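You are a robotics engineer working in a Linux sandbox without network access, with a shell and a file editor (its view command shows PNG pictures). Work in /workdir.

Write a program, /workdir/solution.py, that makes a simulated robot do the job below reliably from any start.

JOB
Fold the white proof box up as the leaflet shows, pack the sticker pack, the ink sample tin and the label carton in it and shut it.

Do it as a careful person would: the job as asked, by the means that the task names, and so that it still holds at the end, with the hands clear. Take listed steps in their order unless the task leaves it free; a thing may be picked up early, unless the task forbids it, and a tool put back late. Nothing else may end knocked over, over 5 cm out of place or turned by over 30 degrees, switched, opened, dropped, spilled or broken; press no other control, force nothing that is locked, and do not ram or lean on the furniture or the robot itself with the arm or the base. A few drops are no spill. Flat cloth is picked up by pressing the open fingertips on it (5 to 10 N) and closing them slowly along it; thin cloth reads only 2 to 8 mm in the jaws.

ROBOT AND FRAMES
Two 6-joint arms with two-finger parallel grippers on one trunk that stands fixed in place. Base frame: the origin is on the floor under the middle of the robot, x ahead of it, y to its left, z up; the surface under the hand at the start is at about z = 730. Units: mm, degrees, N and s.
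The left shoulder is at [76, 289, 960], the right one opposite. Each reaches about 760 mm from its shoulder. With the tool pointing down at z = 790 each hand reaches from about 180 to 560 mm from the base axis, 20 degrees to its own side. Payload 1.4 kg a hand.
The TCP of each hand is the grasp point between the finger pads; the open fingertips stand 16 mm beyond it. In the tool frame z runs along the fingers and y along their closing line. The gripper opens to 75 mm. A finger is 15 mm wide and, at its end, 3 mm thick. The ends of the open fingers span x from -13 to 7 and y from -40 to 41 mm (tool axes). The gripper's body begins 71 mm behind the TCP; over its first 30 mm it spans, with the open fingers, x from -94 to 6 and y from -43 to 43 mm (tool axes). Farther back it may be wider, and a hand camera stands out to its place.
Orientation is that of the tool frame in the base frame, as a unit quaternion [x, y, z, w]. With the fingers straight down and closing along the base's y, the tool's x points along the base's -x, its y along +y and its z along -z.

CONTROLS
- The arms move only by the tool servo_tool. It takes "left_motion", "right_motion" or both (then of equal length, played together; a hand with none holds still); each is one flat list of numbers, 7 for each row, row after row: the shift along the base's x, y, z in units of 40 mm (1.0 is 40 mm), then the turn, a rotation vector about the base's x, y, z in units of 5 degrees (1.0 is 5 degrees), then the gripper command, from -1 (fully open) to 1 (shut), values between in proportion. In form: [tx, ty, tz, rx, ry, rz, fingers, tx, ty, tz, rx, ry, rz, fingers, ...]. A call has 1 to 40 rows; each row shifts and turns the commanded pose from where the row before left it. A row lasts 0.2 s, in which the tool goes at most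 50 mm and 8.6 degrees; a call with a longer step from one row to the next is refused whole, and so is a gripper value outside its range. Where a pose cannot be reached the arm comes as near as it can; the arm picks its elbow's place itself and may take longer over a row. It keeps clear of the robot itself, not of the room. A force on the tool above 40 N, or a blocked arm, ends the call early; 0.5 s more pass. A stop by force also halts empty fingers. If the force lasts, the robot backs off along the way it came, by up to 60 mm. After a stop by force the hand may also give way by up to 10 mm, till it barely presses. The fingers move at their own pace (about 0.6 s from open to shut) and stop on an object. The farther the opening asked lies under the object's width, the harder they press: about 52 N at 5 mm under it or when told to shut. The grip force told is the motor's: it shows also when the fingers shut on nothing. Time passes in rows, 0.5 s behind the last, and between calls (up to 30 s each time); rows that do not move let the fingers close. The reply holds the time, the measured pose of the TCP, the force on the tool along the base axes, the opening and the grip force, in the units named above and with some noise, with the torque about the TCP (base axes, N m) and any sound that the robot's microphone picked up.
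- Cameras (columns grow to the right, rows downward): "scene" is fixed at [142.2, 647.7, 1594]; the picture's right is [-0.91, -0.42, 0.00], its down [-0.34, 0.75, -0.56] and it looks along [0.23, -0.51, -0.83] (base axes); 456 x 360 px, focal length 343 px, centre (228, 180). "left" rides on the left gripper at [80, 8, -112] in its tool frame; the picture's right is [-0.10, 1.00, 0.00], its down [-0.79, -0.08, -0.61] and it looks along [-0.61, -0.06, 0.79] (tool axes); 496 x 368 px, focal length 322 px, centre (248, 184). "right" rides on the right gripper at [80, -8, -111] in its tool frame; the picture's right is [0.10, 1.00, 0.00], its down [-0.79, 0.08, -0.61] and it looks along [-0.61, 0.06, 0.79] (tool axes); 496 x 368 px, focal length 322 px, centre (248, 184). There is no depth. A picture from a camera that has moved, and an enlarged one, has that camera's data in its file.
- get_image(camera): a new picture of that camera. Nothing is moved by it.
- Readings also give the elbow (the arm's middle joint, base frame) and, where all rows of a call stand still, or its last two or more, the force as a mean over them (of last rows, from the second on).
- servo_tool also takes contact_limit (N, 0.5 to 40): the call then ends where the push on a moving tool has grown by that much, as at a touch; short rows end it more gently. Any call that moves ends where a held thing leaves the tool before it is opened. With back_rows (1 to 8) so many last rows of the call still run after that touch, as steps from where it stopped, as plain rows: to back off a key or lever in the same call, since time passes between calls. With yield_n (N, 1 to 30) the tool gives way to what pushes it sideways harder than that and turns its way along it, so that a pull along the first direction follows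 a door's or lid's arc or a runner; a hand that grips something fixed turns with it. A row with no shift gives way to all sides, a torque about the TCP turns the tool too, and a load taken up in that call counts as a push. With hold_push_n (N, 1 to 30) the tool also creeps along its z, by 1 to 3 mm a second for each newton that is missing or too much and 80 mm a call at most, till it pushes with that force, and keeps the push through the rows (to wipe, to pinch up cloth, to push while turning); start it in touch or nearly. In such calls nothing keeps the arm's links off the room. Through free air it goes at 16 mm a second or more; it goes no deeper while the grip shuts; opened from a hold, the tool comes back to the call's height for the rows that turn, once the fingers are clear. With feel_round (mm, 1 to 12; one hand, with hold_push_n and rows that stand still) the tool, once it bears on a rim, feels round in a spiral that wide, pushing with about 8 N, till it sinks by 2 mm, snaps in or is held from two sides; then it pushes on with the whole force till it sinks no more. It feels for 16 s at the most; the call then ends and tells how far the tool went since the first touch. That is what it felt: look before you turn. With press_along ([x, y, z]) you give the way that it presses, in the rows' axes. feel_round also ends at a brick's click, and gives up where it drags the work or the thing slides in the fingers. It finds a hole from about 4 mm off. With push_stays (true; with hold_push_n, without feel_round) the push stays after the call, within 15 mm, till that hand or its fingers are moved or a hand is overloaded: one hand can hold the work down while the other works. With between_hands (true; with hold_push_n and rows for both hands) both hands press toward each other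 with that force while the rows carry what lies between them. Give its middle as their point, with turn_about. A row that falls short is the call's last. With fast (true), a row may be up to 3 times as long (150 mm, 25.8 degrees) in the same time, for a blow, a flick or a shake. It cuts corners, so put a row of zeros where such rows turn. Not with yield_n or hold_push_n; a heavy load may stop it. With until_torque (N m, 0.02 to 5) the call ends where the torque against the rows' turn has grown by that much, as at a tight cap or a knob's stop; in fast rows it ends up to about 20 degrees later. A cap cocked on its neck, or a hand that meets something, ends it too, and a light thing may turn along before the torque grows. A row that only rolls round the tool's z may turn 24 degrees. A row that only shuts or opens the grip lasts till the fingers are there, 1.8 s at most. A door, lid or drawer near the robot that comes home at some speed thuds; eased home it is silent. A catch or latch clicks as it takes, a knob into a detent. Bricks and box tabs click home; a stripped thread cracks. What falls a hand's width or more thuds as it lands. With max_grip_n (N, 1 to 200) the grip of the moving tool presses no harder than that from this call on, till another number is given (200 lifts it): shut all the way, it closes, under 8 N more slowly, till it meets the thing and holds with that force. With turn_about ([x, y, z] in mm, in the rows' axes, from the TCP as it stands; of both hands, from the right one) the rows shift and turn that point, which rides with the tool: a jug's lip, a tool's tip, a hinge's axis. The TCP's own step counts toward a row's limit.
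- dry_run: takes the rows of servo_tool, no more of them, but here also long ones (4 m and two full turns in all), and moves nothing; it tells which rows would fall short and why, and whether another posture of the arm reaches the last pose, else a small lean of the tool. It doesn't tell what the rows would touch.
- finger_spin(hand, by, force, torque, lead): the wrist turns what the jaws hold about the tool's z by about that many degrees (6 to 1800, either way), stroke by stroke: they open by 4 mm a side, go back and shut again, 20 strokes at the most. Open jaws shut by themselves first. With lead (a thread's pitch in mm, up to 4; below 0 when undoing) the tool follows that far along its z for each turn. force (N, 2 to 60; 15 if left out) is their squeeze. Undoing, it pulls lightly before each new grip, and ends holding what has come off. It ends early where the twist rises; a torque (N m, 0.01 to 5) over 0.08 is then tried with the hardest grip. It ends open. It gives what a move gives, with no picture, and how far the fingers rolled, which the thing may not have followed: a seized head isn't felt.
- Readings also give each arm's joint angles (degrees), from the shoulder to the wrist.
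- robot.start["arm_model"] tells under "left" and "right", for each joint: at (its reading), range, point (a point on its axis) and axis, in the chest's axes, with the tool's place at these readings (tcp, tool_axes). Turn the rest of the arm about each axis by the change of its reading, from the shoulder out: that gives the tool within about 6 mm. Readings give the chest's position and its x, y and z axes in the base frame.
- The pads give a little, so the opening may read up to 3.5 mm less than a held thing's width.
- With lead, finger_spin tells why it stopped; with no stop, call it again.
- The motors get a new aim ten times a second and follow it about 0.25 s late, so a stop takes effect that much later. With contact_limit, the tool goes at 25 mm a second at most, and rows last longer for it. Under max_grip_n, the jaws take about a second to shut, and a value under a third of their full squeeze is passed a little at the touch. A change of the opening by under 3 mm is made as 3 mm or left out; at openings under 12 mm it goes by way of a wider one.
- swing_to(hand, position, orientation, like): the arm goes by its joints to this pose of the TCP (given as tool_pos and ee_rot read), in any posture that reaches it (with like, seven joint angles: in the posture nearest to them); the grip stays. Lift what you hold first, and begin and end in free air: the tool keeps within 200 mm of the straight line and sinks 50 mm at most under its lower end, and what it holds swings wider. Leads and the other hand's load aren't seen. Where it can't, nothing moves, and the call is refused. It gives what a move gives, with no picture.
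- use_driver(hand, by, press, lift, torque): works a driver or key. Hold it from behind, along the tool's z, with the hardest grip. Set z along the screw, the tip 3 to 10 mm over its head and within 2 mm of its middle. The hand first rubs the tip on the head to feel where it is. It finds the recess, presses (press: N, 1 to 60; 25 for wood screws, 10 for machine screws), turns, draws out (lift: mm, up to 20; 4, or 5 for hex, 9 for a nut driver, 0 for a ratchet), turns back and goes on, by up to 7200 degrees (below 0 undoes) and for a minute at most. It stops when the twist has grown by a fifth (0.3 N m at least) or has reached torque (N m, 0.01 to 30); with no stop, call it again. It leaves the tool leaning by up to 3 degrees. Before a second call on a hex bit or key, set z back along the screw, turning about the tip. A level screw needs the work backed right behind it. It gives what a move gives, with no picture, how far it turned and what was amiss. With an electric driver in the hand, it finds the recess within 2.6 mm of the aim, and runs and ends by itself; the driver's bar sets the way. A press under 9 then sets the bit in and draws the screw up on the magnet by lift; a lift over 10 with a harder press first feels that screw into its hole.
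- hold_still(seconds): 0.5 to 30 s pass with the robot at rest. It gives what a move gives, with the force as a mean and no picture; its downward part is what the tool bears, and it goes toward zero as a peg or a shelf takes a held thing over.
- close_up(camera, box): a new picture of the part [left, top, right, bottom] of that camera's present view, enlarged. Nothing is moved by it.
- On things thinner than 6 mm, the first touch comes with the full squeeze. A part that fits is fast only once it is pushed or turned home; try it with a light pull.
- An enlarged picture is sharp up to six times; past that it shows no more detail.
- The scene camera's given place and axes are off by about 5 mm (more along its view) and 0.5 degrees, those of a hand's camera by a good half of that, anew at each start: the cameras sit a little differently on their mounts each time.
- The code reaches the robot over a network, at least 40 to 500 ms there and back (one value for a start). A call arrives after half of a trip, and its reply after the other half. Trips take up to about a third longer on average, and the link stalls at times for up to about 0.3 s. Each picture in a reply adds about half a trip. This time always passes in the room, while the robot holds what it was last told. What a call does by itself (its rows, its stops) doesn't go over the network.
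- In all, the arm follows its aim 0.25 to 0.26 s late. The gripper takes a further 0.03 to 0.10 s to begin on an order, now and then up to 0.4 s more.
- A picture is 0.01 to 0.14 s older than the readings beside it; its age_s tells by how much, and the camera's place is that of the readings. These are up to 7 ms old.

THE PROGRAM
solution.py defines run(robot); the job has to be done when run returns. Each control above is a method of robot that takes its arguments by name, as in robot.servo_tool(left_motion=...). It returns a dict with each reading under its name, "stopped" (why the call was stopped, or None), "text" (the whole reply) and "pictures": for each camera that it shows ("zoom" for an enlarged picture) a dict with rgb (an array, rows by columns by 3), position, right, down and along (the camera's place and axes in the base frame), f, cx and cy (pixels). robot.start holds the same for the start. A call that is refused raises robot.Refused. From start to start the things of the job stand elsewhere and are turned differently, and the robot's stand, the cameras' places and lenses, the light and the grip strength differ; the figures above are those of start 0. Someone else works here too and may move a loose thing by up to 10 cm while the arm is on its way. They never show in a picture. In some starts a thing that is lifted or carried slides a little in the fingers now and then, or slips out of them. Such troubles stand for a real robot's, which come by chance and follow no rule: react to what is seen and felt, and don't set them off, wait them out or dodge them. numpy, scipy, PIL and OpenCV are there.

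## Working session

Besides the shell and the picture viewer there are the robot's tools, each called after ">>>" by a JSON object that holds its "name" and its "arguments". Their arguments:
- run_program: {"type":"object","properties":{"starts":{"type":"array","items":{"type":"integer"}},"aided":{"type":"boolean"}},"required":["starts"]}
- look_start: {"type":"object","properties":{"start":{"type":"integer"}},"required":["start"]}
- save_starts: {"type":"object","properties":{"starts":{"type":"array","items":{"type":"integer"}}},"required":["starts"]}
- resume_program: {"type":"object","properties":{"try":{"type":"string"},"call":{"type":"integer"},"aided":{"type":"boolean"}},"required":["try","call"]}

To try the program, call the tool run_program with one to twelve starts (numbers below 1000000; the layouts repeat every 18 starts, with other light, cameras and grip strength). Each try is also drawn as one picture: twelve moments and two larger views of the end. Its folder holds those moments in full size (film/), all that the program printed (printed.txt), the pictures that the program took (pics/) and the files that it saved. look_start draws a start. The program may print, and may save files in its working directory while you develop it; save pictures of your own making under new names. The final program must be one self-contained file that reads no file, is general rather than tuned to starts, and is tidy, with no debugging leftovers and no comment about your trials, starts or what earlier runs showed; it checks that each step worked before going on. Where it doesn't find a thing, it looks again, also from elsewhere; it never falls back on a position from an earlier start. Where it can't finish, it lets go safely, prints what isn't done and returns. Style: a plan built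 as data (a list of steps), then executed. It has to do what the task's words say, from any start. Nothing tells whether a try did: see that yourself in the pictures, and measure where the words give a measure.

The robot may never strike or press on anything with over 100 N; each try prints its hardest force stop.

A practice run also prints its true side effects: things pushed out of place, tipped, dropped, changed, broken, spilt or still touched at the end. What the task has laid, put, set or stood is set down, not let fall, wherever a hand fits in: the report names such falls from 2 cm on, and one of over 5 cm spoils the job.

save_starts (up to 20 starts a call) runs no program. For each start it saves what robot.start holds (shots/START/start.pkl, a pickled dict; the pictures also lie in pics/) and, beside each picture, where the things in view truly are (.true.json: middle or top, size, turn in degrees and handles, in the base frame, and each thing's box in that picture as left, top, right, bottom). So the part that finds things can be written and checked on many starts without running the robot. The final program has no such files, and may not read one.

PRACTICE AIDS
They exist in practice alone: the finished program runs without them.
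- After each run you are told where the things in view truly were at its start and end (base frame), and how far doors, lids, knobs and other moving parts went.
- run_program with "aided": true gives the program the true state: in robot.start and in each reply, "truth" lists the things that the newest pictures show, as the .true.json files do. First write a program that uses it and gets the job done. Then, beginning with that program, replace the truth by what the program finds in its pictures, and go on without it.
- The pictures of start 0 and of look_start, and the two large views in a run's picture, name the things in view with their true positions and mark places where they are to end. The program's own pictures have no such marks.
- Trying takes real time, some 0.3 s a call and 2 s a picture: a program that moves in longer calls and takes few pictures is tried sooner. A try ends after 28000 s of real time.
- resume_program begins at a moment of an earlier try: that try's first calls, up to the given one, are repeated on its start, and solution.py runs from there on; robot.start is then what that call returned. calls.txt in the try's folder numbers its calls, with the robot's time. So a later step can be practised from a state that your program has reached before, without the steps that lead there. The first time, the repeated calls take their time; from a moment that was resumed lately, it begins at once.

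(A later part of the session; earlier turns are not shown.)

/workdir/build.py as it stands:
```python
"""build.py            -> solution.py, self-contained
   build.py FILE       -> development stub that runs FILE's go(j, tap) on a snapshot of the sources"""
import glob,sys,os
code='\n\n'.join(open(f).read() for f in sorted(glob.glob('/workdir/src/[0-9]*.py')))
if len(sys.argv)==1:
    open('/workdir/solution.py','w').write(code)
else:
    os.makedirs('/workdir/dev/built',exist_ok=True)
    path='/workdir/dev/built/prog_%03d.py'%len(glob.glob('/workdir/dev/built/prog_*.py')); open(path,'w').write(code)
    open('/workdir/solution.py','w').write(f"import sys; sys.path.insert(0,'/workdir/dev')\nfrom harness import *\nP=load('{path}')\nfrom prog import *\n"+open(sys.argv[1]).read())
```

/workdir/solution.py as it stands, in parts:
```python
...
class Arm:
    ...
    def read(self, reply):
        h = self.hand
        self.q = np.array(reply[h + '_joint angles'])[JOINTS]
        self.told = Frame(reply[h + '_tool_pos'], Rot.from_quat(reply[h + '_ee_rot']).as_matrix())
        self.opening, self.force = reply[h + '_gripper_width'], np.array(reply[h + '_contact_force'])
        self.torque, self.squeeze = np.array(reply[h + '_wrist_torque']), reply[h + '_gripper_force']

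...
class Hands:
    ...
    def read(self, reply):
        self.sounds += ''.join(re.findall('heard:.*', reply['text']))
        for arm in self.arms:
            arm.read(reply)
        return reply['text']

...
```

```bash
cd /workdir; cat src/5_hands.py src/6_eyes.py
```

```text
# ---------------------------------------------------------------- moving the hands

OPEN = 75
STOPPED = 'the commanded pose is now the measured one'
CRUISE = 72      # the fingertips' height over the table on their way
DOWN = np.diag([-1., 1, -1])
INWARD, FORWARD = np.eye(6)[:2]     # turns of the two joints at the shoulder
PARK = {'left': [(290, 480, 900), (230, 520, 900), (150, 530, 900)], 'right': [(300, -330, 930)]}
BALLS = np.array([      # what the robot keeps clear of itself: link, middle and radius; the hand's in the tool frame
    (5, -3, 0, 0, 20), (5, -20, 0, -45, 24), *((5, x, y, -64, 14) for x in (-86, -44, -2) for y in (-55, 55)), (5, -92, 0, -92, 15),
    (5, 88, 0, -122, 16), (5, 45, 0, -120, 14), (5, -44, 0, -110, 28), (5, -45, 0, -158, 33),
    (4, 5, 0, -25, 33), (4, 3, 0, 29, 35), (3, 52, 0, 67, 33), (3, 20, 0, 5, 47), (3, 0, 0, 0, 48),
    (2, 205, 0, 65, 39), (2, 160, 0, 57, 37), (2, 115, 0, 57, 38), (2, 61, 0, 46, 50), (2, 0, 0, 0, 52),
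    *((1, 0, 0, z, 46) for z in (200, 150, 100, 50, 0)), (0, 0, 0, -10, 50)])
HAND, LIMB, UPPER = BALLS[:, 0] == 5, np.isin(BALLS[:, 0], (2, 3, 4)), BALLS[:, 0] < 2
NOBODY = np.zeros((0, 4))
BLOCKS = np.array([[(-94, -43, -101), (6, 43, -71)], [(-80, -38, -200), (-8, 38, -101)],
                   [(0, -12, -125), (70, 12, -100)], [(62, -24, -140), (106, 24, -98)]], float)
WITH_FINGERS = np.r_[BLOCKS, [[(-13, -43, -71), (7, 43, 16)]]]
CORNERS = np.array([c for low, high in BLOCKS for c in product(*zip(low, high))])


def fingers(tilt=0, lean=0, flip=1):
    """Tool axes in a crease's frame: fingers down, closing across the crease, leaned along it, then tilted inward."""
    return turn(Y, -tilt) @ turn(X, lean) @ np.array([flip * Y, flip * X, -Z]).T


def spheres(arm, q):
    """Balls that cover the hand and its arm."""
    T, points, turns = arm.chain.links(q)
    points[5], turns[5] = T.p, T.R
    return np.c_[points[BALLS[:, 0]] + np.einsum('nij,nj->ni', turns[BALLS[:, 0]], BALLS[:, 1:4]), BALLS[:, 4]]


def occupied(arm):
    """The same where the arm is, and where it aims."""
    return np.r_[spheres(arm, arm.q), spheres(arm, arm.chain.solve(arm.command)[0])]


def silhouette(arm, other):
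    """Balls within which a hand's camera may see the robot."""
    digits = [(*T((x, side * (hand.opening / 2 + y), z)), r) for hand in (arm, other) for T in [hand.true()] for side in (1, -1)
              for x, y, z, r in ((-3, 0, 8, 17), (-10, 5, -16, 26), (-20, 10, -44, 36), (-35, 18, -72, 52))]
    return np.r_[digits, spheres(other, other.q) + (0, 0, 0, 30), [(90, y, 860, 95) for y in range(-420, 421, 70)]]


def gap(A, B):
    return (cdist(A[:, :3], B[:, :3]) - A[:, 3:] - B[:, 3:].sum(1)).min(initial=999)


def body_gap(balls):
    """How far an arm keeps from the trunk, and its hand from its own shoulder."""
    outside = np.maximum(np.abs(balls[~UPPER, :3] - (64, 0, 830)) - (100, 426, 34), 0)
    return min((np.linalg.norm(outside, axis=1) - balls[~UPPER, 3]).min() - 8, gap(balls[HAND], balls[UPPER]))


def room(T, points, blocks=BLOCKS):
    """How far the hand's body and camera keep from the table and from these points."""
    local = T.inv()(points)[:, None]
    outside = np.linalg.norm(np.maximum(np.maximum(blocks[:, 0] - local, local - blocks[:, 1]), 0), axis=2)
    return min(outside.min(initial=99), T(CORNERS)[:, 2].min() - TABLE)


def lowest(T):
    return T(np.r_[CORNERS, [tip(1, OPEN), tip(-1, OPEN)]])[:, 2].min() - TABLE


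def risen(arm, T, by, way=Z):
    """A tool frame, moved up by so much or as far as the arm reaches."""
    least = min(4, body_gap(spheres(arm, arm.solve(T)[0])))
    for U in (T.shifted(rise * way) for rise in np.arange(by, 0, -12)):
        q, margin = arm.solve(U)
        if margin > 1 and body_gap(spheres(arm, q)) > least:
            return U
    return T


def aims(arm, poses, press):
    """The joints' aims while the hand presses down at the lowest of these tool frames."""
    heights = [T(tip())[2] for T in poses]
    return [arm.pressing(arm.solve(T)[0], press) for T, z in zip(poses, heights) if press and z < min(heights) + 35]


def touch(T):
    """Ways that bring the fingertips into light touch at a tool frame, so that they do not skid once they press."""
    return Way(T.shifted(-5 * Z), speed=10), Way(rows=2)


def between(postures, step):
    """The postures on the way from the first of these through the others, at most so many degrees apart."""
    return [q for a, b in zip(postures, postures[1:]) for q in np.linspace(a, b, 2 + int(np.abs(b - a).max() / step))[1:]]


def flat(rows):
    return [float(x) for row in rows for x in row]


# What a hand has to reach: the options, each option's tool frames and cost, the panels that it may touch, and how hard it presses down.
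Reach = namedtuple('Reach', 'arm options poses cost but press', defaults=[(), 0])


def action(steps):
    """An action first yields what its hand has to reach, and goes on with the option that is chosen."""
    @wraps(steps)
    def do(self, *args):
        running = steps(self, *args)
        with suppress(StopIteration):
            self.chosen = self.choose(next(running))
            running.send(self.chosen)
    do.reach = lambda self, *args: next(steps(self, *args))
    return do


class Hands:
    """Both arms: playing motions, and choosing poses that they reach."""

    def __init__(self, robot):
        self.robot = robot
        self.left, self.right = self.arms = [Arm(robot.start, hand) for hand in ('left', 'right')]
        self.box, self.things, self.sounds = Box((420, 100, 0)), np.zeros((0, 3)), ''
        self.chosen, self.failed = None, []     # the option that was last chosen, and those that have led nowhere
        self.setbacks, self.shunned = 0, []     # how often the present step has failed, and at which places of the box
        self.edge, self.wall = 0, 630       # where the table begins (x), and how far to the left it is known to be free (y)

    def other(self, arm):
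        return self.left if arm is self.right else self.right

    def read(self, reply):
        self.sounds += ''.join(re.findall('heard:.*', reply['text']))
        for arm in self.arms:
            arm.read(reply)
        return reply['text']

    def play(self, *parts, **options):
        """Runs (arm, ways) pairs together; tells whether they ran to their end."""
        aims = {arm: arm.command for arm, _ in parts}
        rows = {arm: arm.rows(ways) for arm, ways in parts}
        n = max(map(len, rows.values()))
        rows = {arm: r + [[0] * 6 + r[-1][6:]] * (n - len(r)) for arm, r in rows.items()}
        for i in range(0, n, 40):
            text = self.read(self.robot.servo_tool(**{arm.hand + '_motion': flat(r[i:i + 40]) for arm, r in rows.items()}, **options))
            short = re.search(r'out of reach.*?row (\d+)', text)
            if STOPPED in text:
                holding = [(arm, Way(arm.true(arm.goal), push=arm.push)) for arm in self.arms if arm.push and arm not in rows]
                for arm in self.arms:
                    self.anchor(arm)
                for arm, way in holding:
                    self.move(arm, way)
                return False
            if short:
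                for arm in rows:
                    arm.lose(aims[arm], rows[arm][:i + int(short[1])])
                return False
        return True

    def move(self, arm, *ways, **options):
        return self.play((arm, ways), **options)

    def wait(self, seconds):
        self.read(self.robot.hold_still(seconds=seconds))

    def settle(self, arm, T, tolerance, tries=3, gain=.8):
        """Aims farther as long as the fingertips fall short of a tool frame."""
        for _ in range(tries):
            if arm.miss(T) < tolerance:
                break
            arm.insist(gain)
            self.move(arm, Way(T, push=arm.push, speed=10))

    def track(self, arm, T, width=None, tolerance=2.5, push=(), **options):
        """Goes to a tool frame against a load that is not known."""
        self.move(arm, Way(T, width, push, speed=10), **options)
        self.settle(arm, T, tolerance)

    def over(self, arm, T, margin=0, cruise=CRUISE):
        """Tool frames from above the hand to above T, between which the joints take it clear of all things and of the other arm."""
        points, beside = np.r_[self.box.raised(), self.things], occupied(self.other(arm))

        def clearance(q):
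            F, balls = arm.true(q), spheres(arm, q)
            return min(lowest(F) - cruise + 20, room(F, points, WITH_FINGERS), min(gap(balls, beside), self.elbow_room(balls, points)) - margin)
        for height, lift, away in sorted(product(range(cruise, 200, 40), range(0, 33, 8), (0, 12, 24)), key=lambda way: np.dot(way, (1, 6, 4))):
            q0, q1 = (arm.solve(risen(arm, F, height - lowest(F)))[0] for F in (arm.true(), T))
            detour = -lift * FORWARD - away * INWARD
            stops = [q0, q0 + detour, q1 + detour, q1] if lift or away else [q0, q1]
            ends = [(q, clearance(q)) for q in (q0, q1)]
            if all(clearance(q) > min(12, *(free + np.linalg.norm(q - end) - 2 for end, free in ends)) for q in between(stops, 4)):
                return [arm.true(q) for q in stops]
        raise OutOfReach(f'the {arm.hand} hand finds no free way')

    def anchor(self, arm):
        """Sets the robot's aim anew where a stop has left it in doubt."""
        T = arm.told
        arm.resync(True)
        with suppress(self.robot.Refused):
            text = self.read(self.robot.swing_to(hand=arm.hand, position=flat([T.p]), orientation=flat([Rot.from_matrix(T.R).as_quat()]),
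                                                 like=flat([np.insert(arm.q, 2, 0)])))
            arm.lost = STOPPED in text

    def travel(self, arm, T, width=None, tolerance=.8, cruise=CRUISE):
        """Up, over the box and down to a tool frame."""
        for margin in (0, 0, 15, 30):
            first, *stops = self.over(arm, T, margin, cruise)
            arm.extra[:] = 0
            if arm.lost:
                self.move(arm, Way(first, speed=30))
                self.anchor(arm)
            if self.move(arm, Way(first, speed=30), *(Way(F, width, speed=36, by_joints=True) for F in stops), Way(T)):
                arm.lost |= arm.miss(T) > 9
                return self.settle(arm, T, tolerance)
        raise Trouble(f'the {arm.hand} hand is held up on its way')

    def park(self, arm):
        points = np.r_[self.box.raised(), self.things]
        T = max((Frame(place, DOWN) for place in PARK[arm.hand]), key=lambda T: min(40, room(T, points, WITH_FINGERS)))
        if arm.miss(T) > 40:
            try:
                self.travel(arm, T, tolerance=40)
            except OutOfReach:
                self.move(arm, Way(risen(arm, arm.true(), 240 - lowest(arm.true()))))
                self.travel(arm, T, tolerance=40)

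    def let_go(self, arm, width=None):
        """Eases off, opens the fingers, and draws back along them."""
        arm.extra[:] = 0
        T = arm.true()
        self.move(arm, Way(T, rows=2), Way(T, width, rows=1 if width is None else 4), max_grip_n=45)
        up = max((risen(arm, T, 72, way) for way in (-1.25 * T.R[:, 2], .9 * Z)), key=lambda U: np.linalg.norm(U.p - T.p))
        if not self.move(arm, Way(up)):
            self.move(arm, Way(up))
        self.settle(arm, up, 8)

    def elbow_room(self, balls, points):
        """How far an arm keeps from the robot's body and the wall, and its wrist and forearm from these points."""
        return min(body_gap(balls), self.wall - (balls[:, 1] + balls[:, 3]).max(), gap(balls[LIMB], points))

    def ease(self, arm, poses, points, beside, press=0):
        """How comfortably an arm takes these tool frames: degrees from joint limits, or millimetres from things and from these balls."""
        worst, postures = 12, []
        for T in poses:
            q, margin = arm.solve(T)
            x, _, z = T(tip())
            worst = min(worst, margin, x - self.edge + 12 if z < TABLE + 7 else 99)
            if worst < 0:
                return worst - 20
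            postures.append(q)
        worst = min(worst, *(room(T, points) - 3 for T in poses))
        for i, q in enumerate(postures + aims(arm, poses, press)):
            if worst > 0:
                balls = spheres(arm, q)
                worst = min(worst, self.elbow_room(balls, points if i < len(poses) else NOBODY) / 2, gap(balls, beside) / 2 - 2)
        return worst

    def passes(self, arm, poses, press=0):
        """Asks the robot whether it would go over to these tool frames and through them."""
        try:
            stops = [arm.solve(T)[0] for T in self.over(arm, poses[0])]
            work = stops[-1:] + [arm.solve(T)[0] for T in poses]
            rows, last = [], arm.command
            for q in stops[:1] + between(stops, 25) + between(work, 100) + aims(arm, poses, press):
                T = arm.chain.links(q)[0]
                rows.append([*(T.p - last.p) / 40, *rotvec(T.R @ last.R.T) / 5, 0])
                last = T
            return 'would fall short' not in self.robot.dry_run(**{arm.hand + '_motion': flat(rows)})['text']
        except (OutOfReach, self.robot.Refused):
            return False

    def rated(self, reach, beside):
        """Each option with its ease."""
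        points = np.r_[self.box.raised(reach.but), self.things]
        return ((option, self.ease(reach.arm, reach.poses(*option), points, beside, reach.press)) for option in reach.options)

    def feasible(self, reach, beside=NOBODY):
        return any(ease > 1.5 for _, ease in self.rated(reach, beside))

    def ranked(self, reach, beside):
        """The options whose tool frames can be taken, the best first."""
        costs = {option: reach.cost(*option) - ease + 6 * self.failed.count(option) for option, ease in self.rated(reach, beside) if ease > .5}
        return sorted(costs, key=costs.get)

    def choose(self, reach):
        for option in self.ranked(reach, occupied(self.other(reach.arm)))[:12]:
            if self.passes(reach.arm, reach.poses(*option), reach.press):
                return option
        raise OutOfReach(f'the {reach.arm.hand} hand does not reach')

    def swept(self, act, arm, *args):
        """For each of the best ways to do an action, balls that cover the arm throughout it."""
        reach = act.reach(self, arm, *args)
        return [np.concatenate([spheres(arm, arm.solve(T)[0]) for T in reach.poses(*option)]) for option in self.ranked(reach, NOBODY)[:3]]
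# ---------------------------------------------------------------- looking

BESIDE = [(350, -80), (540, -80), (580, -330), (380, -330)]     # spots from which the table's right part is seen
VIEWS = [(330, 0, 15), (300, 40, 40), (380, -60, 10), (420, 90, 10)]      # distance, side and slant of the looks at the box
PAIRS = [('back wall', 'lid'), ('front wall', 'inner wall')]      # creases whose angles are told only together
SIGHT = unit(vec(0, -.2, 1))    # in a camera's axes: the part of its picture that the fingers leave free


def viewpoint(arm, target, distance, yaw, pitch=0, lean=0):
    """The tool frame from which the hand's camera looks at a target."""
    R = turn(Z, yaw) @ turn(Y, pitch) @ turn(X, lean) @ DOWN
    return Frame(target - R @ (distance * arm.mount.R @ SIGHT + arm.mount.p), R)


class Eyes(Hands):
    """Taking pictures, and what is learnt from them."""

    def __init__(self, robot):
        super().__init__(robot)
        self.leaflet, self.board, self.items = None, None, {}
        self.bounds = {}    # between which angles a crease can lie, where that is known

    def shoot(self, arm, reply=None):
        reply = reply or self.robot.get_image(camera=arm.hand)
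        return Picture(arm, reply['pictures'][arm.hand], silhouette(arm, self.other(arm)))

    def view(self, arm, T, width=0):
        self.travel(arm, T, width, tolerance=99)
        self.wait(.5)
        return self.shoot(arm)

    def peer(self, arm, target, distance, side=0, slant=10, width=0):
        """A picture of a target, from as near to the wished distance, side and slant as the arm comes."""
        def cost(far, yaw, pitch, lean):
            return .05 * abs(far - distance) + .1 * (abs(yaw - side) + abs(lean)) + .2 * abs(pitch - slant)
        points = np.r_[self.box.raised(), self.things]
        options = [how for how in product((distance, .85 * distance, 1.2 * distance), (side - 30, side, side + 30), range(-20, 41, 15), (-20, 0, 20))
                   if room(viewpoint(arm, target, *how), points, WITH_FINGERS) > 25]
        how = self.choose(Reach(arm, options, lambda *how: [viewpoint(arm, target, *how)], cost))
        return self.view(arm, viewpoint(arm, target, *how), width)

    def find_blank(self):
        pictures = [self.shoot(arm, self.robot.start) for arm in self.arms]
        places = [(self.left, (300, 300, 1000)), (self.right, (300, -200, 1000)), (self.left, (250, 150, 1040))]
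        for picture in chain(pictures, (self.view(arm, Frame(place, turn(Y, 15) @ DOWN)) for arm, place in places)):
            fit = sight(self.box, picture, 250, 180, 10)
            if fit:
                self.box = fit.box
                return
        raise Trouble('the blank is not to be seen')

    def varied_views(self, arm, count=12):
        """Tool frames with the blank in view that differ as much as they can, none of them beyond it."""
        poses, B = [], self.box.frame()
        for u, v, *how in np.random.default_rng(0).uniform((-40, -80, 230, -130, -25, -35), (40, 160, 400, 130, 40, 35), (900, 6)):
            T = viewpoint(arm, B((u, v, 0)), *how)
            corners = T(np.r_[CORNERS, [tip()]])
            if ((T.R @ arm.mount.R @ SIGHT)[2] < -.68 and lowest(T) > 90 and corners[:, 0].max() < B.p[0] + 130 and corners[:, 1].max() < 560
                    and self.ease(arm, [T], self.things, occupied(self.other(arm))) > 8):
                poses.append(T)
        q = np.array([arm.solve(T)[0] for T in poses] + [arm.q])
        apart, picked = np.linalg.norm((q[:, None] - q) * (1, 1, 1, 1, 1, .5), axis=2), [len(poses)]
        for _ in range(min(count, len(poses))):
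            picked.append(apart[picked].min(0).argmax())
        last = picked.pop(0)
        while picked:
            last = picked.pop(apart[last, picked].argmin())
            yield poses[last]

    def learn_arms(self):
        """Learns each arm's errors from many views of the flat blank; returns the pictures."""
        pictures, sightings = [], []
        for arm in self.arms[::-1]:
            self.park(self.other(arm))
            for T in self.varied_views(arm):
                if self.passes(arm, [T]):
                    pictures.append(self.view(arm, T))
                    sightings += filter(None, [sight(self.box, pictures[-1], 64, 10, 4)])
                    if len(sightings) % 4 == 1:
                        self.box = self.box.moved(calibrate(self.arms, self.box.pose, sightings))
            if sum(fit.pictures[0].arm is arm for fit in sightings) < 5:
                raise Trouble(f'the {arm.hand} camera does not see the blank')
        self.box = self.box.moved(calibrate(self.arms, self.box.pose, sightings))
        return pictures

    def survey(self):
        """Finds the blank, learns the arms' errors, and maps the table."""
        self.find_blank()
        self.park(self.left)
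        pictures = [self.peer(self.right, vec(*spot, TABLE), 420) for spot in BESIDE]
        pictures += self.learn_arms()
        for picture in pictures:
            picture.camera = picture.arm.camera(picture.q)
        for spots in ([], [(280, 200), (560, 300)], [(280, -200), (600, -150)]):
            for x, y in spots:
                arm = self.left if y > 0 else self.right
                self.park(self.other(arm))
                pictures.append(self.peer(arm, vec(x, y, TABLE), 420))
            self.edge = table_edge(self.box, pictures)
            self.board = board_points(pictures, self.edge)
            self.leaflet = None if self.board is None else leaflet_points(self.box, pictures, self.board)
            if self.leaflet is not None:
                break
        else:
            raise Trouble('the leaflet or the board is not to be seen')
        for name in ITEMS:
            place, miss = min((find_item(name, picture, BOARD_FLOOR) for picture in pictures[:4]), key=lambda f: f[1])
            self.items[name] = place if miss < 4 else np.r_[self.board.mean(0)[:2], BOARD_FLOOR, 0]
        self.wall = max(self.wall, self.box.frame()([(-90, 340, 0), (90, 340, 0)])[:, 1].max())
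        self.list_things()
        self.look(self.left)

    def list_things(self):
        self.things = np.concatenate([self.leaflet, self.board, *(item_corners(*item) for item in self.items.items())])

    def locate(self, pictures, loose, *search):
        """The model of the box that these pictures bear out best, near what is known."""
        box = self.box.moved(search_pose(self.box, pictures, *search, but=loose)[0])
        pairs = [pair for pair in PAIRS if set(pair) <= set(loose)]
        for names in pairs + [(name,) for name in loose if name not in chain(*pairs)]:
            box = box.bent(search_angles(box, pictures, names, self.bounds.get(names[0], (-6, 126))))
        return Fit(box, pictures, angles=[8 if name in loose else 2.5 for name in HINGES])

    def look(self, arm, *loose, at=(0, 0, 0), farther=0):
        """Finds anew where the box is and how these creases are folded."""
        pictures = []
        for distance, *view in VIEWS:
            pictures.append(self.peer(arm, self.box.frame()(at), distance + farther, *view))
            for search in ((21, 7.2, 3), (120, 40, 6)) if len(pictures) > bool(loose) else ():
                fit = self.locate(pictures, loose, *search)
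                if fit.share() > .6 and all(fit.share(name) > .45 for name in loose[:2]):
                    self.box = fit.box
                    return fit
        raise Trouble('the box is not to be made out')
```

```bash
cd /workdir; python3 - <<'E'
import ast,re,collections
s=open('solution.py').read()
t=ast.parse(s)
names=collections.Counter(re.findall(r'[A-Za-z_]\w*',s))
for n in ast.walk(t):
    if isinstance(n,(ast.FunctionDef,ast.ClassDef)) and names[n.name]<2: print('unused def',n.name)
    if isinstance(n,(ast.Import,ast.ImportFrom)):
        for a in n.names:
            k=a.asname or a.name
            if names[k]<2: print('unused import',k)
for n in t.body:
    if isinstance(n,ast.Assign):
        for x in ast.walk(n.targets[0]):
            if isinstance(x,ast.Name) and names[x.id]<2: print('unused const',x.id)
print(len(s.splitlines()), max(map(len,s.splitlines())))
print([l for l in s.splitlines() if 'print(' in l or 'open(' in l or 'truth' in l])
E
python3 -m pyflakes solution.py 2>&1 | head; sleep 100; cat /tmp/off_a.txt | tail -40
```

```text
unused def __call__
unused def __mul__
2025 172
["                print(f'Once more, since {trouble}')", "            print(f'Stopped, since {trouble}. Not done:', '; '.join(what for what, *_ in PLAN[done:]))", "        print('Done:', what)"]
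python3.13: No module named pyflakes
```

```bash
cd /workdir; sleep 20; cat /tmp/off_a.txt | tail -40; cat dev/offline.py | head -150
```

```text
"""offline rehearsal from a surveyed state: perfect arms, modelled folds"""
import sys,os; sys.path.insert(0,'/workdir/dev')
import glob,pickle,runpy,numpy as np,time
os.makedirs('/tmp/mock',exist_ok=True); os.chdir('/tmp/mock')
import harness
code='\n\n'.join(open(f).read() for f in sorted(glob.glob('/workdir/src/[0-9]*.py'))); path=f'/tmp/mock/p{os.getpid()}.py'; open(path,'w').write(code)
P=harness.load(path)
def rehearse(s,go):
    f=sorted(glob.glob(f'/workdir/dev/states/{s}.pkl'))[0]
    d,truth=pickle.load(open(f,'rb')); j=P.Job.__new__(P.Job); vars(j).update(dict(failed=[],setbacks=0,shunned=[],chosen=None,bounds={}),**d); j.list_things()
    class M:
        class Refused(Exception): pass
        def servo_tool(s,**k):
            out=dict(stopped=None,text='heard: click',time=0)
            for a in j.arms:
                h=a.hand
                for r in np.reshape(k.get(h+'_motion',[]),(-1,7)): assert np.linalg.norm(r[:3])*40<=50 and np.linalg.norm(r[3:6])*5<=8.6 and abs(r[6])<=1,r
                q=a.goal; T=a.chain.links(q)[0]
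                out.update({h+'_tool_pos':T.p,h+'_ee_rot':P.Rot.from_matrix(T.R).as_quat(),h+'_joint angles':np.insert(q,2,0),h+'_contact_force':[0,0,0],h+'_gripper_width':max(a.width,j.held),h+'_wrist_torque':[0,0,0],h+'_gripper_force':0})
            return out
        def swing_to(s,**k): return s.servo_tool()
        def dry_run(s,**k): return dict(text='',stopped=None)
        def hold_still(s,seconds): return s.servo_tool()
    j.robot=M(); j.held=0; j.shoot=lambda arm:None; out=[]; st=dict(op='',o=None)
    def choose(reach):
        name=reach.poses.__qualname__.split('.')[1]; reach=reach._replace(options=list(reach.options))
        try: o=P.Hands.choose(j,reach)
        except P.Trouble: out.append(f'WHY {name} '+harness.why(P,j,reach)); raise
        if name!='peer':
            st.update(op=name,o=o); e=next(j.rated(reach._replace(options=[o]),P.occupied(j.other(reach.arm))))[1]
            if name not in('slide','carry','hold'): out.append(name[:9]+(f'{o[-1]:.0f}' if name in('ratchet','roll') else str(o[:4]).replace(' ','') if name in("transfer","roll_front") or (name=='hold' and o[1]>-100) else '')+(f'!{e:.0f}' if e<3 else ''))
        return o
    j.choose=choose
    def look(arm,*loose,at=(0,0,0),farther=0):
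        [j.peer(arm,j.box.frame()(at),v[0]+farther,*v[1:]) for v in P.VIEWS[:1+bool(loose)]]; op,o=st['op'],st['o']; A={}
        if op in('slide','carry'): out.append(op[0]+'>%s%.0f,%.0f,%.0f'%(arm.hand[0],*j.box.pose))
        elif op=='ratchet':
            n=loose[0]; L=P.HINGES[n][3]; f=L*P.cis(j.box.angle[n])+8; t=np.angle(f,True)+o[-1]; A={n:.59*(t+np.degrees(np.arcsin(8*P.sin(t)/L)))}
        elif op=='roll': A={loose[0]:.59*o[-1]}
        elif op=='lift_front': A={'front wall':52}
        elif op=='lay': A={loose[0]:94 if 'wing' in loose[0] else 87}
        elif op=='roll_ear': A={loose[0]:88}
        elif op in('press_top','roll_front'): A={k:90 for k in('front wall','wall top','inner wall','left side','right side','left front ear','right front ear')}
        j.box=j.box.bent(A); st['op']=''
    j.look=look; j.glance=lambda arm:None
    def sight_lid(arm,angle): j.peer(arm,j.box.frame()((0,-50,70)),400,15,-20); j.box=j.box.bent({'lid':angle})
    j.sight_lid=sight_lid
    def spot(name,picture,most=0):
        if most: j.held=P.ITEMS[name].width
        j.list_things(); return True
    j.spot_item=spot
    t=time.time()
    try: go(j)
    except Exception as e:
        import traceback; out.append(repr(e)+str([f.line[:90] for f in traceback.extract_tb(e.__traceback__)[2:] if f.name not in ("do","move","play","rows","<dictcomp>")][-2:]) if isinstance(e,P.Trouble) else traceback.format_exc()[-700:])
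    print(s,'edge%.0f'%j.edge,*out,'%.0fs'%(time.time()-t),flush=True)
if __name__=='__main__':
    def go(j):
        for what,*how in P.PLAN[1:]: j.attempt(*how)
    for s in sys.argv[1:]: rehearse(int(s),go)
```

```bash
cd /workdir; ps aux | grep offline | head; cat /tmp/off_a.txt; (timeout 400 python3 dev/offline.py 3 > /tmp/off_a.txt 2>&1 & timeout 400 python3 dev/offline.py 10 > /tmp/off_b.txt 2>&1; wait); cat /tmp/off_a.txt /tmp/off_b.txt
```

```text
agent    27903  0.0  0.0   7696  3236 ?        S    06:06   0:00 timeout 900 python3 dev/offline.py 3 0
agent    27978  0.0  0.0   4320  2656 ?        S    06:08   0:00 grep offline
3 edge358 s>l420,280,-33 ratchet52 ratchet52 roll148 ratchet46!2 ratchet46!1 roll131 lay c>l460,280,-8 roll_ear roll_ear roll_ear roll_ear ratchet46 c>l440,220,0 lift_fron c>l440,200,0 roll_fron(30,-1) c>l520,80,15 ratchet40 ratchet40 ratchet40 c>l520,80,22 roll134 lay c>l520,80,30 ratchet52 ratchet52 roll152!3 lay ratchet40 ratchet40 ratchet52!1 c>l460,40,8 hold_floo lift_lid hold_floo swing_lid transfer(0,-10,0,0) transfer(180,-30,0,0) transfer(180,-40,0,0) hold_fron lower_lid press_lid 224s
0 edge208 ratchet52 ratchet52 roll148 ratchet52 ratchet52 roll137 lay c>l420,200,-8 roll_ear roll_ear roll_ear roll_ear ratchet46 lift_fron roll_fron(30,-1) c>l400,200,0 ratchet40 ratchet40 ratchet46 roll134 lay c>l400,200,8 ratchet52 ratchet52 roll146 lay c>l400,180,15 ratchet52 ratchet52 roll104 c>l400,100,15 hold_floo lift_lid hold_floo swing_lid transfer(0,-10,0,0) transfer(30,-30,0,0) transfer(0,-20,0,0) hold_fron lower_lid press_lid 69s
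10 edge265 s>l360,140,3 ratchet52 ratchet52 roll148 c>l380,140,15 ratchet46 ratchet46 roll134 lay c>l380,180,0 roll_ear roll_ear roll_ear roll_ear!2 ratchet46 lift_fron roll_fron(20,-1) ratchet40 ratchet40 ratchet40 roll134 lay ratchet52 ratchet52 roll152!3 lay ratchet52 ratchet52 roll104 c>l380,120,15 hold_floo lift_lid hold_floo swing_lid transfer(0,-10,0,0) transfer(0,-30,0,0) transfer(180,-20,0,0) hold_fron lower_lid press_lid 92s
```

```bash
cd /workdir; pkill -f offline.py; python3 build.py; cp solution.py dev/old/solution_116.py; cp -r src dev/old/src_116; grep -c truth solution.py; tail -15 solution.py
```

```text
0
    ('pack the three items', ['back wall', 'lid'], Job.pack),
    ('shut the lid and tuck its flap in', ['back wall', 'lid'], Job.shut),
]


def run(robot):
    job = Job(robot)
    for done, (what, *how) in enumerate(PLAN):
        try:
            job.attempt(*how)
        except (Trouble, robot.Refused) as trouble:
            print(f'Stopped, since {trouble}. Not done:', '; '.join(what for what, *_ in PLAN[done:]))
            break
        print('Done:', what)
    job.leave()
```

>>> {"name": "run_program", "arguments": {"starts": [186,187,188,189,190,191,192,193,194,195,196,197]}}

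```text
start 186: the program ran to its end; ended at 2312 s after 1067 calls; force stops 1, the hardest at 40 N; side effects: none; picture: runs/116_start186/film.png
truly, at the start (base frame, mm): white proof box middle [366.0, 137.0, 731.0], turned 0.0 degrees; sticker pack middle [417.0, -124.0, 749.0], turned -167.0 degrees; white proof box inside top [366.0, 138.0, 733.0], turned 0.0 degrees; ink sample tin middle [428.0, -211.0, 753.0], turned -170.0 degrees; label carton middle [453.0, -298.0, 752.0], turned -174.0 degrees; proofs board middle [434.0, -215.0, 737.0], turned -170.0 degrees; white proof box left side middle [250.0, 137.0, 731.0], turned to 0.0 degrees (shut 90.0, open 0.0); white proof box left front ear middle [250.0, 24.0, 731.0], turned to -0.0 degrees (shut 90.0, open 0.0); white proof box inner wall middle [366.0, -31.0, 731.0], turned to -0.0 degrees (shut 90.0, open 0.0); white proof box front wall middle [366.0, 25.0, 731.0], turned to -0.0 degrees (shut 90.0, open 0.0); white proof box left back ear middle [250.0, 248.0, 731.0], turned to 0.0 degrees (shut 90.0, open 0.0); white proof box wall top middle [366.0, -3.0, 731.0], turned to -0.0 degrees (shut 90.0, open 0.0); white proof box back wall middle [367.0, 249.0, 731.0], turned to -0.0 degrees (shut 90.0, open 0.0); white proof box right side middle [483.0, 137.0, 731.0], turned to 0.0 degrees (shut 90.0, open 0.0); white proof box right front ear middle [483.0, 24.0, 731.0], turned to -0.0 degrees (shut 90.0, open 0.0); white proof box left lid wing middle [260.0, 358.0, 731.0], turned to 0.0 degrees (shut 90.0, open 0.0)
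truly, at the end (base frame, mm): white proof box middle [405.0, 93.0, 731.0], turned 6.0 degrees; sticker pack middle [391.0, 61.0, 743.0], turned -173.0 degrees; white proof box inside top [405.0, 94.0, 733.0], turned 6.0 degrees; ink sample tin middle [446.0, 128.0, 747.0], turned 94.0 degrees; label carton middle [369.0, 122.0, 746.0], turned -173.0 degrees; proofs board middle [434.0, -215.0, 737.0], turned -170.0 degrees; white proof box left back ear middle [333.0, 168.0, 756.0], turned to 90.5 degrees (shut 90.0, open 0.0); white proof box back wall middle [395.0, 180.0, 757.0], turned to 87.7 degrees (shut 90.0, open 0.0); white proof box right back ear middle [458.0, 182.0, 756.0], turned to 90.4 degrees (shut 90.0, open 0.0); white proof box left front ear middle [353.0, 3.0, 756.0], turned to 89.6 degrees (shut 90.0, open 0.0); white proof box wall top middle [415.0, 10.0, 781.0], turned to 92.1 degrees (shut 90.0, open 0.0); white proof box front wall middle [415.0, 7.0, 757.0], turned to 89.4 degrees (shut 90.0, open 0.0); white proof box inner wall middle [414.0, 14.0, 757.0], turned to 87.0 degrees (shut 90.0, open 0.0); white proof box lid flap middle [414.0, 18.0, 754.0], turned to 85.1 degrees (shut 90.0, open 0.0); white proof box lid middle [404.0, 100.0, 778.0], turned to 94.6 degrees (shut 90.0, open 0.0); white proof box left lid wing middle [320.0, 88.0, 759.0], turned to 95.8 degrees (shut 90.0, open 0.0)
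truly, parts that move: white proof box left side turns from 90 (shut) to 0 (open) degrees: 0 at the start, 0 to 142.8 on the way, 91.4 at the end; white proof box left front ear turns from 90 (shut) to 0 (open) degrees: -0 at the start, -18.7 to 150.9 on the way, 89.6 at the end; white proof box inner wall turns from 90 (shut) to 0 (open) degrees: -0 at the start, -0 to 116.6 on the way, 87 at the end; white proof box front wall turns from 90 (shut) to 0 (open) degrees: -0 at the start, -2.2 to 90.8 on the way, 89.4 at the end; white proof box left back ear turns from 90 (shut) to 0 (open) degrees: 0 at the start, -18.7 to 157.8 on the way, 90.5 at the end; white proof box wall top turns from 90 (shut) to 0 (open) degrees: -0 at the start, -0.1 to 93.9 on the way, 92.1 at the end; white proof box back wall turns from 90 (shut) to 0 (open) degrees: -0 at the start, -0.6 to 90.6 on the way, 87.7 at the end; white proof box right side turns from 90 (shut) to 0 (open) degrees: 0 at the start, 0 to 147.6 on the way, 91.5 at the end
Done: find the blank and map the table
Done: stand the right side up
Done: stand the left side up
Done: turn the four ears in
Done: roll the front wall over the ears and lock it
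Done: fold the left wing of the lid
Done: fold the right wing of the lid
Done: fold the flap of the lid
Done: see that both wings still stand
Done: raise the back wall and the lid
Done: pack the three items
Done: shut the lid and tuck its flap in

start 187: the program ran to its end; ended at 2097 s after 1122 calls; force stops 0; side effects: none; picture: runs/116_start187/film.png
truly, at the start (base frame, mm): white proof box middle [381.0, 82.0, 731.0], turned -11.0 degrees; sticker pack middle [390.0, -270.0, 749.0], turned 167.0 degrees; white proof box inside top [381.0, 84.0, 733.0], turned -11.0 degrees; ink sample tin middle [361.0, -353.0, 753.0], turned 164.0 degrees; label carton middle [344.0, -442.0, 752.0], turned 160.0 degrees; white proof box left front ear middle [245.0, -6.0, 731.0], turned to -0.0 degrees (shut 90.0, open 0.0); proofs board middle [364.0, -359.0, 737.0], turned 164.0 degrees; white proof box front wall middle [359.0, -28.0, 731.0], turned to -0.0 degrees (shut 90.0, open 0.0); white proof box left side middle [266.0, 105.0, 731.0], turned to 0.0 degrees (shut 90.0, open 0.0); white proof box wall top middle [354.0, -55.0, 731.0], turned to -0.0 degrees (shut 90.0, open 0.0); white proof box inner wall middle [348.0, -83.0, 731.0], turned to -0.0 degrees (shut 90.0, open 0.0); white proof box left back ear middle [288.0, 214.0, 731.0], turned to 0.0 degrees (shut 90.0, open 0.0); white proof box right front ear middle [474.0, -51.0, 731.0], turned to -0.0 degrees (shut 90.0, open 0.0); white proof box back wall middle [402.0, 192.0, 731.0], turned to -0.0 degrees (shut 90.0, open 0.0); white proof box right side middle [495.0, 60.0, 731.0], turned to 0.0 degrees (shut 90.0, open 0.0); white proof box right back ear middle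 [517.0, 169.0, 731.0], turned to 0.0 degrees (shut 90.0, open 0.0)
truly, at the end (base frame, mm): white proof box middle [398.0, 79.0, 731.0], turned 6.0 degrees; sticker pack middle [382.0, 48.0, 743.0], turned -173.0 degrees; white proof box inside top [398.0, 81.0, 733.0], turned 6.0 degrees; proofs board middle [364.0, -359.0, 737.0], turned 164.0 degrees; white proof box back wall middle [389.0, 165.0, 757.0], turned to 89.8 degrees (shut 90.0, open 0.0); white proof box left back ear middle [326.0, 153.0, 757.0], turned to 93.7 degrees (shut 90.0, open 0.0); white proof box left front ear middle [345.0, -11.0, 757.0], turned to 89.6 degrees (shut 90.0, open 0.0); white proof box wall top middle [407.0, -4.0, 782.0], turned to 83.7 degrees (shut 90.0, open 0.0); white proof box right back ear middle [452.0, 169.0, 757.0], turned to 89.6 degrees (shut 90.0, open 0.0); white proof box front wall middle [407.0, -7.0, 757.0], turned to 89.5 degrees (shut 90.0, open 0.0); white proof box inner wall middle [406.0, 0.0, 758.0], turned to 95.4 degrees (shut 90.0, open 0.0); white proof box lid middle [397.0, 84.0, 779.0], turned to 92.0 degrees (shut 90.0, open 0.0); white proof box left lid wing middle [312.0, 72.0, 759.0], turned to 91.4 degrees (shut 90.0, open 0.0); white proof box left side middle [307.0, 69.0, 757.0], turned to 89.5 degrees (shut 90.0, open 0.0)
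truly, parts that move: white proof box left front ear turns from 90 (shut) to 0 (open) degrees: -0 at the start, -10.9 to 151.2 on the way, 89.6 at the end; white proof box front wall turns from 90 (shut) to 0 (open) degrees: -0 at the start, -2.6 to 90.9 on the way, 89.5 at the end; white proof box left side turns from 90 (shut) to 0 (open) degrees: 0 at the start, 0 to 139.8 on the way, 89.5 at the end; white proof box wall top turns from 90 (shut) to 0 (open) degrees: -0 at the start, -0.2 to 84.1 on the way, 83.7 at the end; white proof box inner wall turns from 90 (shut) to 0 (open) degrees: -0 at the start, -0 to 124.2 on the way, 95.4 at the end; white proof box left back ear turns from 90 (shut) to 0 (open) degrees: 0 at the start, -10.9 to 157.6 on the way, 93.7 at the end; white proof box right front ear turns from 90 (shut) to 0 (open) degrees: -0 at the start, -27.1 to 150.8 on the way, 89.6 at the end; white proof box back wall turns from 90 (shut) to 0 (open) degrees: -0 at the start, -1.5 to 90.6 on the way, 89.8 at the end
Done: find the blank and map the table
Done: stand the right side up
Done: stand the left side up
Done: turn the four ears in
Done: roll the front wall over the ears and lock it
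Done: fold the left wing of the lid
Done: fold the right wing of the lid
Done: fold the flap of the lid
Done: see that both wings still stand
Done: raise the back wall and the lid
Done: pack the three items
Done: shut the lid and tuck its flap in

start 188: the program ran to its end; ended at 2123 s after 1075 calls; force stops 1, the hardest at 40 N; side effects: none; picture: runs/116_start188/film.png
truly, at the start (base frame, mm): white proof box middle [425.0, 293.0, 731.0], turned 5.0 degrees; sticker pack middle [408.0, -102.0, 749.0], turned 131.0 degrees; white proof box inside top [425.0, 295.0, 733.0], turned 5.0 degrees; ink sample tin middle [336.0, -153.0, 753.0], turned 128.0 degrees; label carton middle [271.0, -215.0, 752.0], turned 124.0 degrees; proofs board middle [335.0, -160.0, 737.0], turned 128.0 degrees; white proof box left side middle [309.0, 283.0, 731.0], turned to 0.0 degrees (shut 90.0, open 0.0); white proof box left front ear middle [319.0, 171.0, 731.0], turned to -0.0 degrees (shut 90.0, open 0.0); white proof box front wall middle [435.0, 181.0, 731.0], turned to -0.0 degrees (shut 90.0, open 0.0); white proof box wall top middle [437.0, 153.0, 731.0], turned to -0.0 degrees (shut 90.0, open 0.0); white proof box left back ear middle [300.0, 394.0, 731.0], turned to 0.0 degrees (shut 90.0, open 0.0); white proof box inner wall middle [440.0, 125.0, 731.0], turned to -0.0 degrees (shut 90.0, open 0.0); white proof box back wall middle [416.0, 404.0, 731.0], turned to -0.0 degrees (shut 90.0, open 0.0); white proof box right side middle [542.0, 303.0, 731.0], turned to 0.0 degrees (shut 90.0, open 0.0); white proof box right front ear middle [551.0, 191.0, 731.0], turned to -0.0 degrees (shut 90.0, open 0.0); white proof box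 left lid wing middle [300.0, 504.0, 731.0], turned to 0.0 degrees (shut 90.0, open 0.0)
truly, at the end (base frame, mm): white proof box middle [432.0, 85.0, 731.0], turned 7.0 degrees; sticker pack middle [418.0, 53.0, 743.0], turned -174.0 degrees; white proof box inside top [432.0, 87.0, 733.0], turned 7.0 degrees; ink sample tin middle [466.0, 121.0, 747.0], turned 78.0 degrees; proofs board middle [335.0, -160.0, 737.0], turned 128.0 degrees; white proof box left back ear middle [359.0, 161.0, 757.0], turned to 89.6 degrees (shut 90.0, open 0.0); white proof box back wall middle [422.0, 172.0, 757.0], turned to 89.4 degrees (shut 90.0, open 0.0); white proof box left front ear middle [379.0, -5.0, 757.0], turned to 89.6 degrees (shut 90.0, open 0.0); white proof box right back ear middle [486.0, 175.0, 757.0], turned to 91.0 degrees (shut 90.0, open 0.0); white proof box wall top middle [441.0, 2.0, 782.0], turned to 86.9 degrees (shut 90.0, open 0.0); white proof box front wall middle [442.0, -1.0, 757.0], turned to 89.4 degrees (shut 90.0, open 0.0); white proof box inner wall middle [441.0, 6.0, 757.0], turned to 92.3 degrees (shut 90.0, open 0.0); white proof box left lid wing middle [347.0, 78.0, 759.0], turned to 94.5 degrees (shut 90.0, open 0.0); white proof box lid middle [431.0, 91.0, 778.0], turned to 93.0 degrees (shut 90.0, open 0.0); white proof box left side middle [341.0, 75.0, 757.0], turned to 89.5 degrees (shut 90.0, open 0.0)
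truly, parts that move: white proof box left side turns from 90 (shut) to 0 (open) degrees: 0 at the start, 0 to 140.1 on the way, 89.5 at the end; white proof box left front ear turns from 90 (shut) to 0 (open) degrees: -0 at the start, -11.6 to 151.6 on the way, 89.6 at the end; white proof box front wall turns from 90 (shut) to 0 (open) degrees: -0 at the start, -2.1 to 92.6 on the way, 89.4 at the end; white proof box wall top turns from 90 (shut) to 0 (open) degrees: -0 at the start, -0.4 to 88.1 on the way, 86.9 at the end; white proof box left back ear turns from 90 (shut) to 0 (open) degrees: 0 at the start, -11.5 to 157.5 on the way, 89.6 at the end; white proof box inner wall turns from 90 (shut) to 0 (open) degrees: -0 at the start, -0 to 126 on the way, 92.3 at the end; white proof box back wall turns from 90 (shut) to 0 (open) degrees: -0 at the start, -1.1 to 90.6 on the way, 89.4 at the end; white proof box right side turns from 90 (shut) to 0 (open) degrees: 0 at the start, 0 to 140.4 on the way, 89.6 at the end
Done: find the blank and map the table
Done: stand the right side up
Done: stand the left side up
Done: turn the four ears in
Done: roll the front wall over the ears and lock it
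Done: fold the left wing of the lid
Done: fold the right wing of the lid
Done: fold the flap of the lid
Done: see that both wings still stand
Done: raise the back wall and the lid
Done: pack the three items
Done: shut the lid and tuck its flap in

start 189: the program ran to its end; ended at 2145 s after 1141 calls; force stops 0; side effects: none; picture: runs/116_start189/film.png
truly, at the start (base frame, mm): white proof box middle [474.0, 153.0, 731.0], turned -15.0 degrees; sticker pack middle [500.0, -378.0, 749.0], turned 29.0 degrees; white proof box inside top [475.0, 154.0, 733.0], turned -15.0 degrees; ink sample tin middle [466.0, -297.0, 753.0], turned 26.0 degrees; label carton middle [419.0, -220.0, 752.0], turned 22.0 degrees; white proof box left front ear middle [333.0, 74.0, 731.0], turned to -0.0 degrees (shut 90.0, open 0.0); white proof box left side middle [362.0, 182.0, 731.0], turned to 0.0 degrees (shut 90.0, open 0.0); white proof box front wall middle [446.0, 45.0, 731.0], turned to -0.0 degrees (shut 90.0, open 0.0); white proof box wall top middle [439.0, 17.0, 731.0], turned to -0.0 degrees (shut 90.0, open 0.0); white proof box inner wall middle [432.0, -10.0, 731.0], turned to -0.0 degrees (shut 90.0, open 0.0); white proof box left back ear middle [390.0, 290.0, 731.0], turned to 0.0 degrees (shut 90.0, open 0.0); white proof box back wall middle [503.0, 261.0, 731.0], turned to -0.0 degrees (shut 90.0, open 0.0); proofs board middle [460.0, -294.0, 737.0], turned 26.0 degrees; white proof box right front ear middle [559.0, 14.0, 731.0], turned to -0.0 degrees (shut 90.0, open 0.0); white proof box right side middle [587.0, 123.0, 731.0], turned to 0.0 degrees (shut 90.0, open 0.0); white proof box left lid wing middle [428.0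, 394.0, 731.0], turned to 0.0 degrees (shut 90.0, open 0.0)
truly, at the end (base frame, mm): white proof box middle [449.0, 64.0, 731.0], turned 8.0 degrees; white proof box inside top [449.0, 65.0, 733.0], turned 8.0 degrees; label carton middle [412.0, 92.0, 746.0], turned 8.0 degrees; proofs board middle [460.0, -294.0, 737.0], turned 26.0 degrees; white proof box left back ear middle [375.0, 138.0, 756.0], turned to 89.5 degrees (shut 90.0, open 0.0); white proof box wall top middle [461.0, -19.0, 781.0], turned to 93.1 degrees (shut 90.0, open 0.0); white proof box back wall middle [437.0, 151.0, 757.0], turned to 87.6 degrees (shut 90.0, open 0.0); white proof box front wall middle [461.0, -22.0, 757.0], turned to 89.5 degrees (shut 90.0, open 0.0); white proof box inner wall middle [460.0, -15.0, 757.0], turned to 86.0 degrees (shut 90.0, open 0.0); white proof box right back ear middle [501.0, 155.0, 757.0], turned to 89.6 degrees (shut 90.0, open 0.0); white proof box left side middle [359.0, 51.0, 757.0], turned to 90.8 degrees (shut 90.0, open 0.0)
truly, parts that move: white proof box left front ear turns from 90 (shut) to 0 (open) degrees: -0 at the start, -3 to 151.9 on the way, 89.6 at the end; white proof box left side turns from 90 (shut) to 0 (open) degrees: 0 at the start, 0 to 136 on the way, 90.8 at the end; white proof box front wall turns from 90 (shut) to 0 (open) degrees: -0 at the start, -3.7 to 92.7 on the way, 89.5 at the end; white proof box wall top turns from 90 (shut) to 0 (open) degrees: -0 at the start, -0.1 to 94.8 on the way, 93.1 at the end; white proof box inner wall turns from 90 (shut) to 0 (open) degrees: -0 at the start, -0 to 125.5 on the way, 86 at the end; white proof box left back ear turns from 90 (shut) to 0 (open) degrees: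 0 at the start, -3 to 157.9 on the way, 89.5 at the end; white proof box back wall turns from 90 (shut) to 0 (open) degrees: -0 at the start, -1.7 to 90.6 on the way, 87.6 at the end; white proof box right front ear turns from 90 (shut) to 0 (open) degrees: -0 at the start, -25.9 to 151 on the way, 89.6 at the end
Done: find the blank and map the table
Done: stand the right side up
Done: stand the left side up
Done: turn the four ears in
Done: roll the front wall over the ears and lock it
Done: fold the left wing of the lid
Done: fold the right wing of the lid
Done: fold the flap of the lid
Done: see that both wings still stand
Done: raise the back wall and the lid
Done: pack the three items
Done: shut the lid and tuck its flap in

start 190: the program ran to its end; ended at 2144 s after 1123 calls; force stops 0; side effects: none; picture: runs/116_start190/film.png
truly, at the start (base frame, mm): white proof box middle [382.0, 142.0, 731.0], turned 3.0 degrees; sticker pack middle [514.0, -198.0, 749.0], turned 161.0 degrees; white proof box inside top [382.0, 144.0, 733.0], turned 3.0 degrees; ink sample tin middle [476.0, -277.0, 753.0], turned 158.0 degrees; label carton middle [450.0, -364.0, 752.0], turned 154.0 degrees; white proof box left front ear middle [272.0, 23.0, 731.0], turned to -0.0 degrees (shut 90.0, open 0.0); white proof box left side middle [265.0, 135.0, 731.0], turned to -0.0 degrees (shut 90.0, open 0.0); white proof box front wall middle [389.0, 31.0, 731.0], turned to -0.0 degrees (shut 90.0, open 0.0); white proof box wall top middle [390.0, 3.0, 731.0], turned to -0.0 degrees (shut 90.0, open 0.0); white proof box inner wall middle [392.0, -25.0, 731.0], turned to -0.0 degrees (shut 90.0, open 0.0); proofs board middle [479.0,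 -284.0, 737.0], turned 158.0 degrees; white proof box left back ear middle [259.0, 246.0, 731.0], turned to 0.0 degrees (shut 90.0, open 0.0); white proof box right front ear middle [505.0, 37.0, 731.0], turned to -0.0 degrees (shut 90.0, open 0.0); white proof box back wall middle [375.0, 254.0, 731.0], turned to -0.0 degrees (shut 90.0, open 0.0); white proof box right side middle [498.0, 150.0, 731.0], turned to 0.0 degrees (shut 90.0, open 0.0); white proof box right back ear middle [491.0, 261.0, 731.0], turned to 0.0 degrees (shut 90.0, open 0.0)
truly, at the end (base frame, mm): white proof box middle [366.0, 107.0, 731.0], turned 15.0 degrees; sticker pack middle [356.0, 74.0, 743.0], turned -165.0 degrees; white proof box inside top [366.0, 109.0, 733.0], turned 15.0 degrees; ink sample tin middle [400.0, 150.0, 747.0], turned 146.0 degrees; proofs board middle [479.0, -284.0, 737.0], turned 158.0 degrees; white proof box back wall middle [344.0, 192.0, 757.0], turned to 87.7 degrees (shut 90.0, open 0.0); white proof box right back ear middle [406.0, 204.0, 757.0], turned to 89.4 degrees (shut 90.0, open 0.0); white proof box left back ear middle [283.0, 172.0, 757.0], turned to 89.5 degrees (shut 90.0, open 0.0); white proof box left front ear middle [327.0, 11.0, 757.0], turned to 89.6 degrees (shut 90.0, open 0.0); white proof box lid middle [364.0, 114.0, 778.0], turned to 94.6 degrees (shut 90.0, open 0.0); white proof box wall top middle [388.0, 27.0, 782.0], turned to 86.3 degrees (shut 90.0, open 0.0); white proof box front wall middle [388.0, 23.0, 757.0], turned to 89.4 degrees (shut 90.0, open 0.0); white proof box right lid wing middle [448.0, 134.0, 759.0], turned to 93.6 degrees (shut 90.0, open 0.0); white proof box inner wall middle [387.0, 30.0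, 757.0], turned to 92.9 degrees (shut 90.0, open 0.0); white proof box right side middle [455.0, 131.0, 757.0], turned to 89.6 degrees (shut 90.0, open 0.0); white proof box left side middle [278.0, 84.0, 757.0], turned to 89.8 degrees (shut 90.0, open 0.0)
truly, parts that move: white proof box left front ear turns from 90 (shut) to 0 (open) degrees: -0 at the start, -18.2 to 150.9 on the way, 89.6 at the end; white proof box left side turns from 90 (shut) to 0 (open) degrees: -0 at the start, -0 to 142.6 on the way, 89.8 at the end; white proof box front wall turns from 90 (shut) to 0 (open) degrees: -0 at the start, -0.7 to 93.3 on the way, 89.4 at the end; white proof box wall top turns from 90 (shut) to 0 (open) degrees: -0 at the start, -0.4 to 87.4 on the way, 86.3 at the end; white proof box inner wall turns from 90 (shut) to 0 (open) degrees: -0 at the start, -0 to 126 on the way, 92.9 at the end; white proof box left back ear turns from 90 (shut) to 0 (open) degrees: 0 at the start, -18.2 to 156.9 on the way, 89.5 at the end; white proof box right front ear turns from 90 (shut) to 0 (open) degrees: -0 at the start, -27.8 to 150.8 on the way, 89.6 at the end; white proof box back wall turns from 90 (shut) to 0 (open) degrees: -0 at the start, -1.6 to 90.5 on the way, 87.7 at the end
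Done: find the blank and map the table
Done: stand the right side up
Done: stand the left side up
Done: turn the four ears in
Done: roll the front wall over the ears and lock it
Done: fold the left wing of the lid
Done: fold the right wing of the lid
Done: fold the flap of the lid
Done: see that both wings still stand
Done: raise the back wall and the lid
Done: pack the three items
Done: shut the lid and tuck its flap in

start 191: the program ran to its end; ended at 2900 s after 1550 calls; force stops 0; side effects: none; picture: runs/116_start191/film.png
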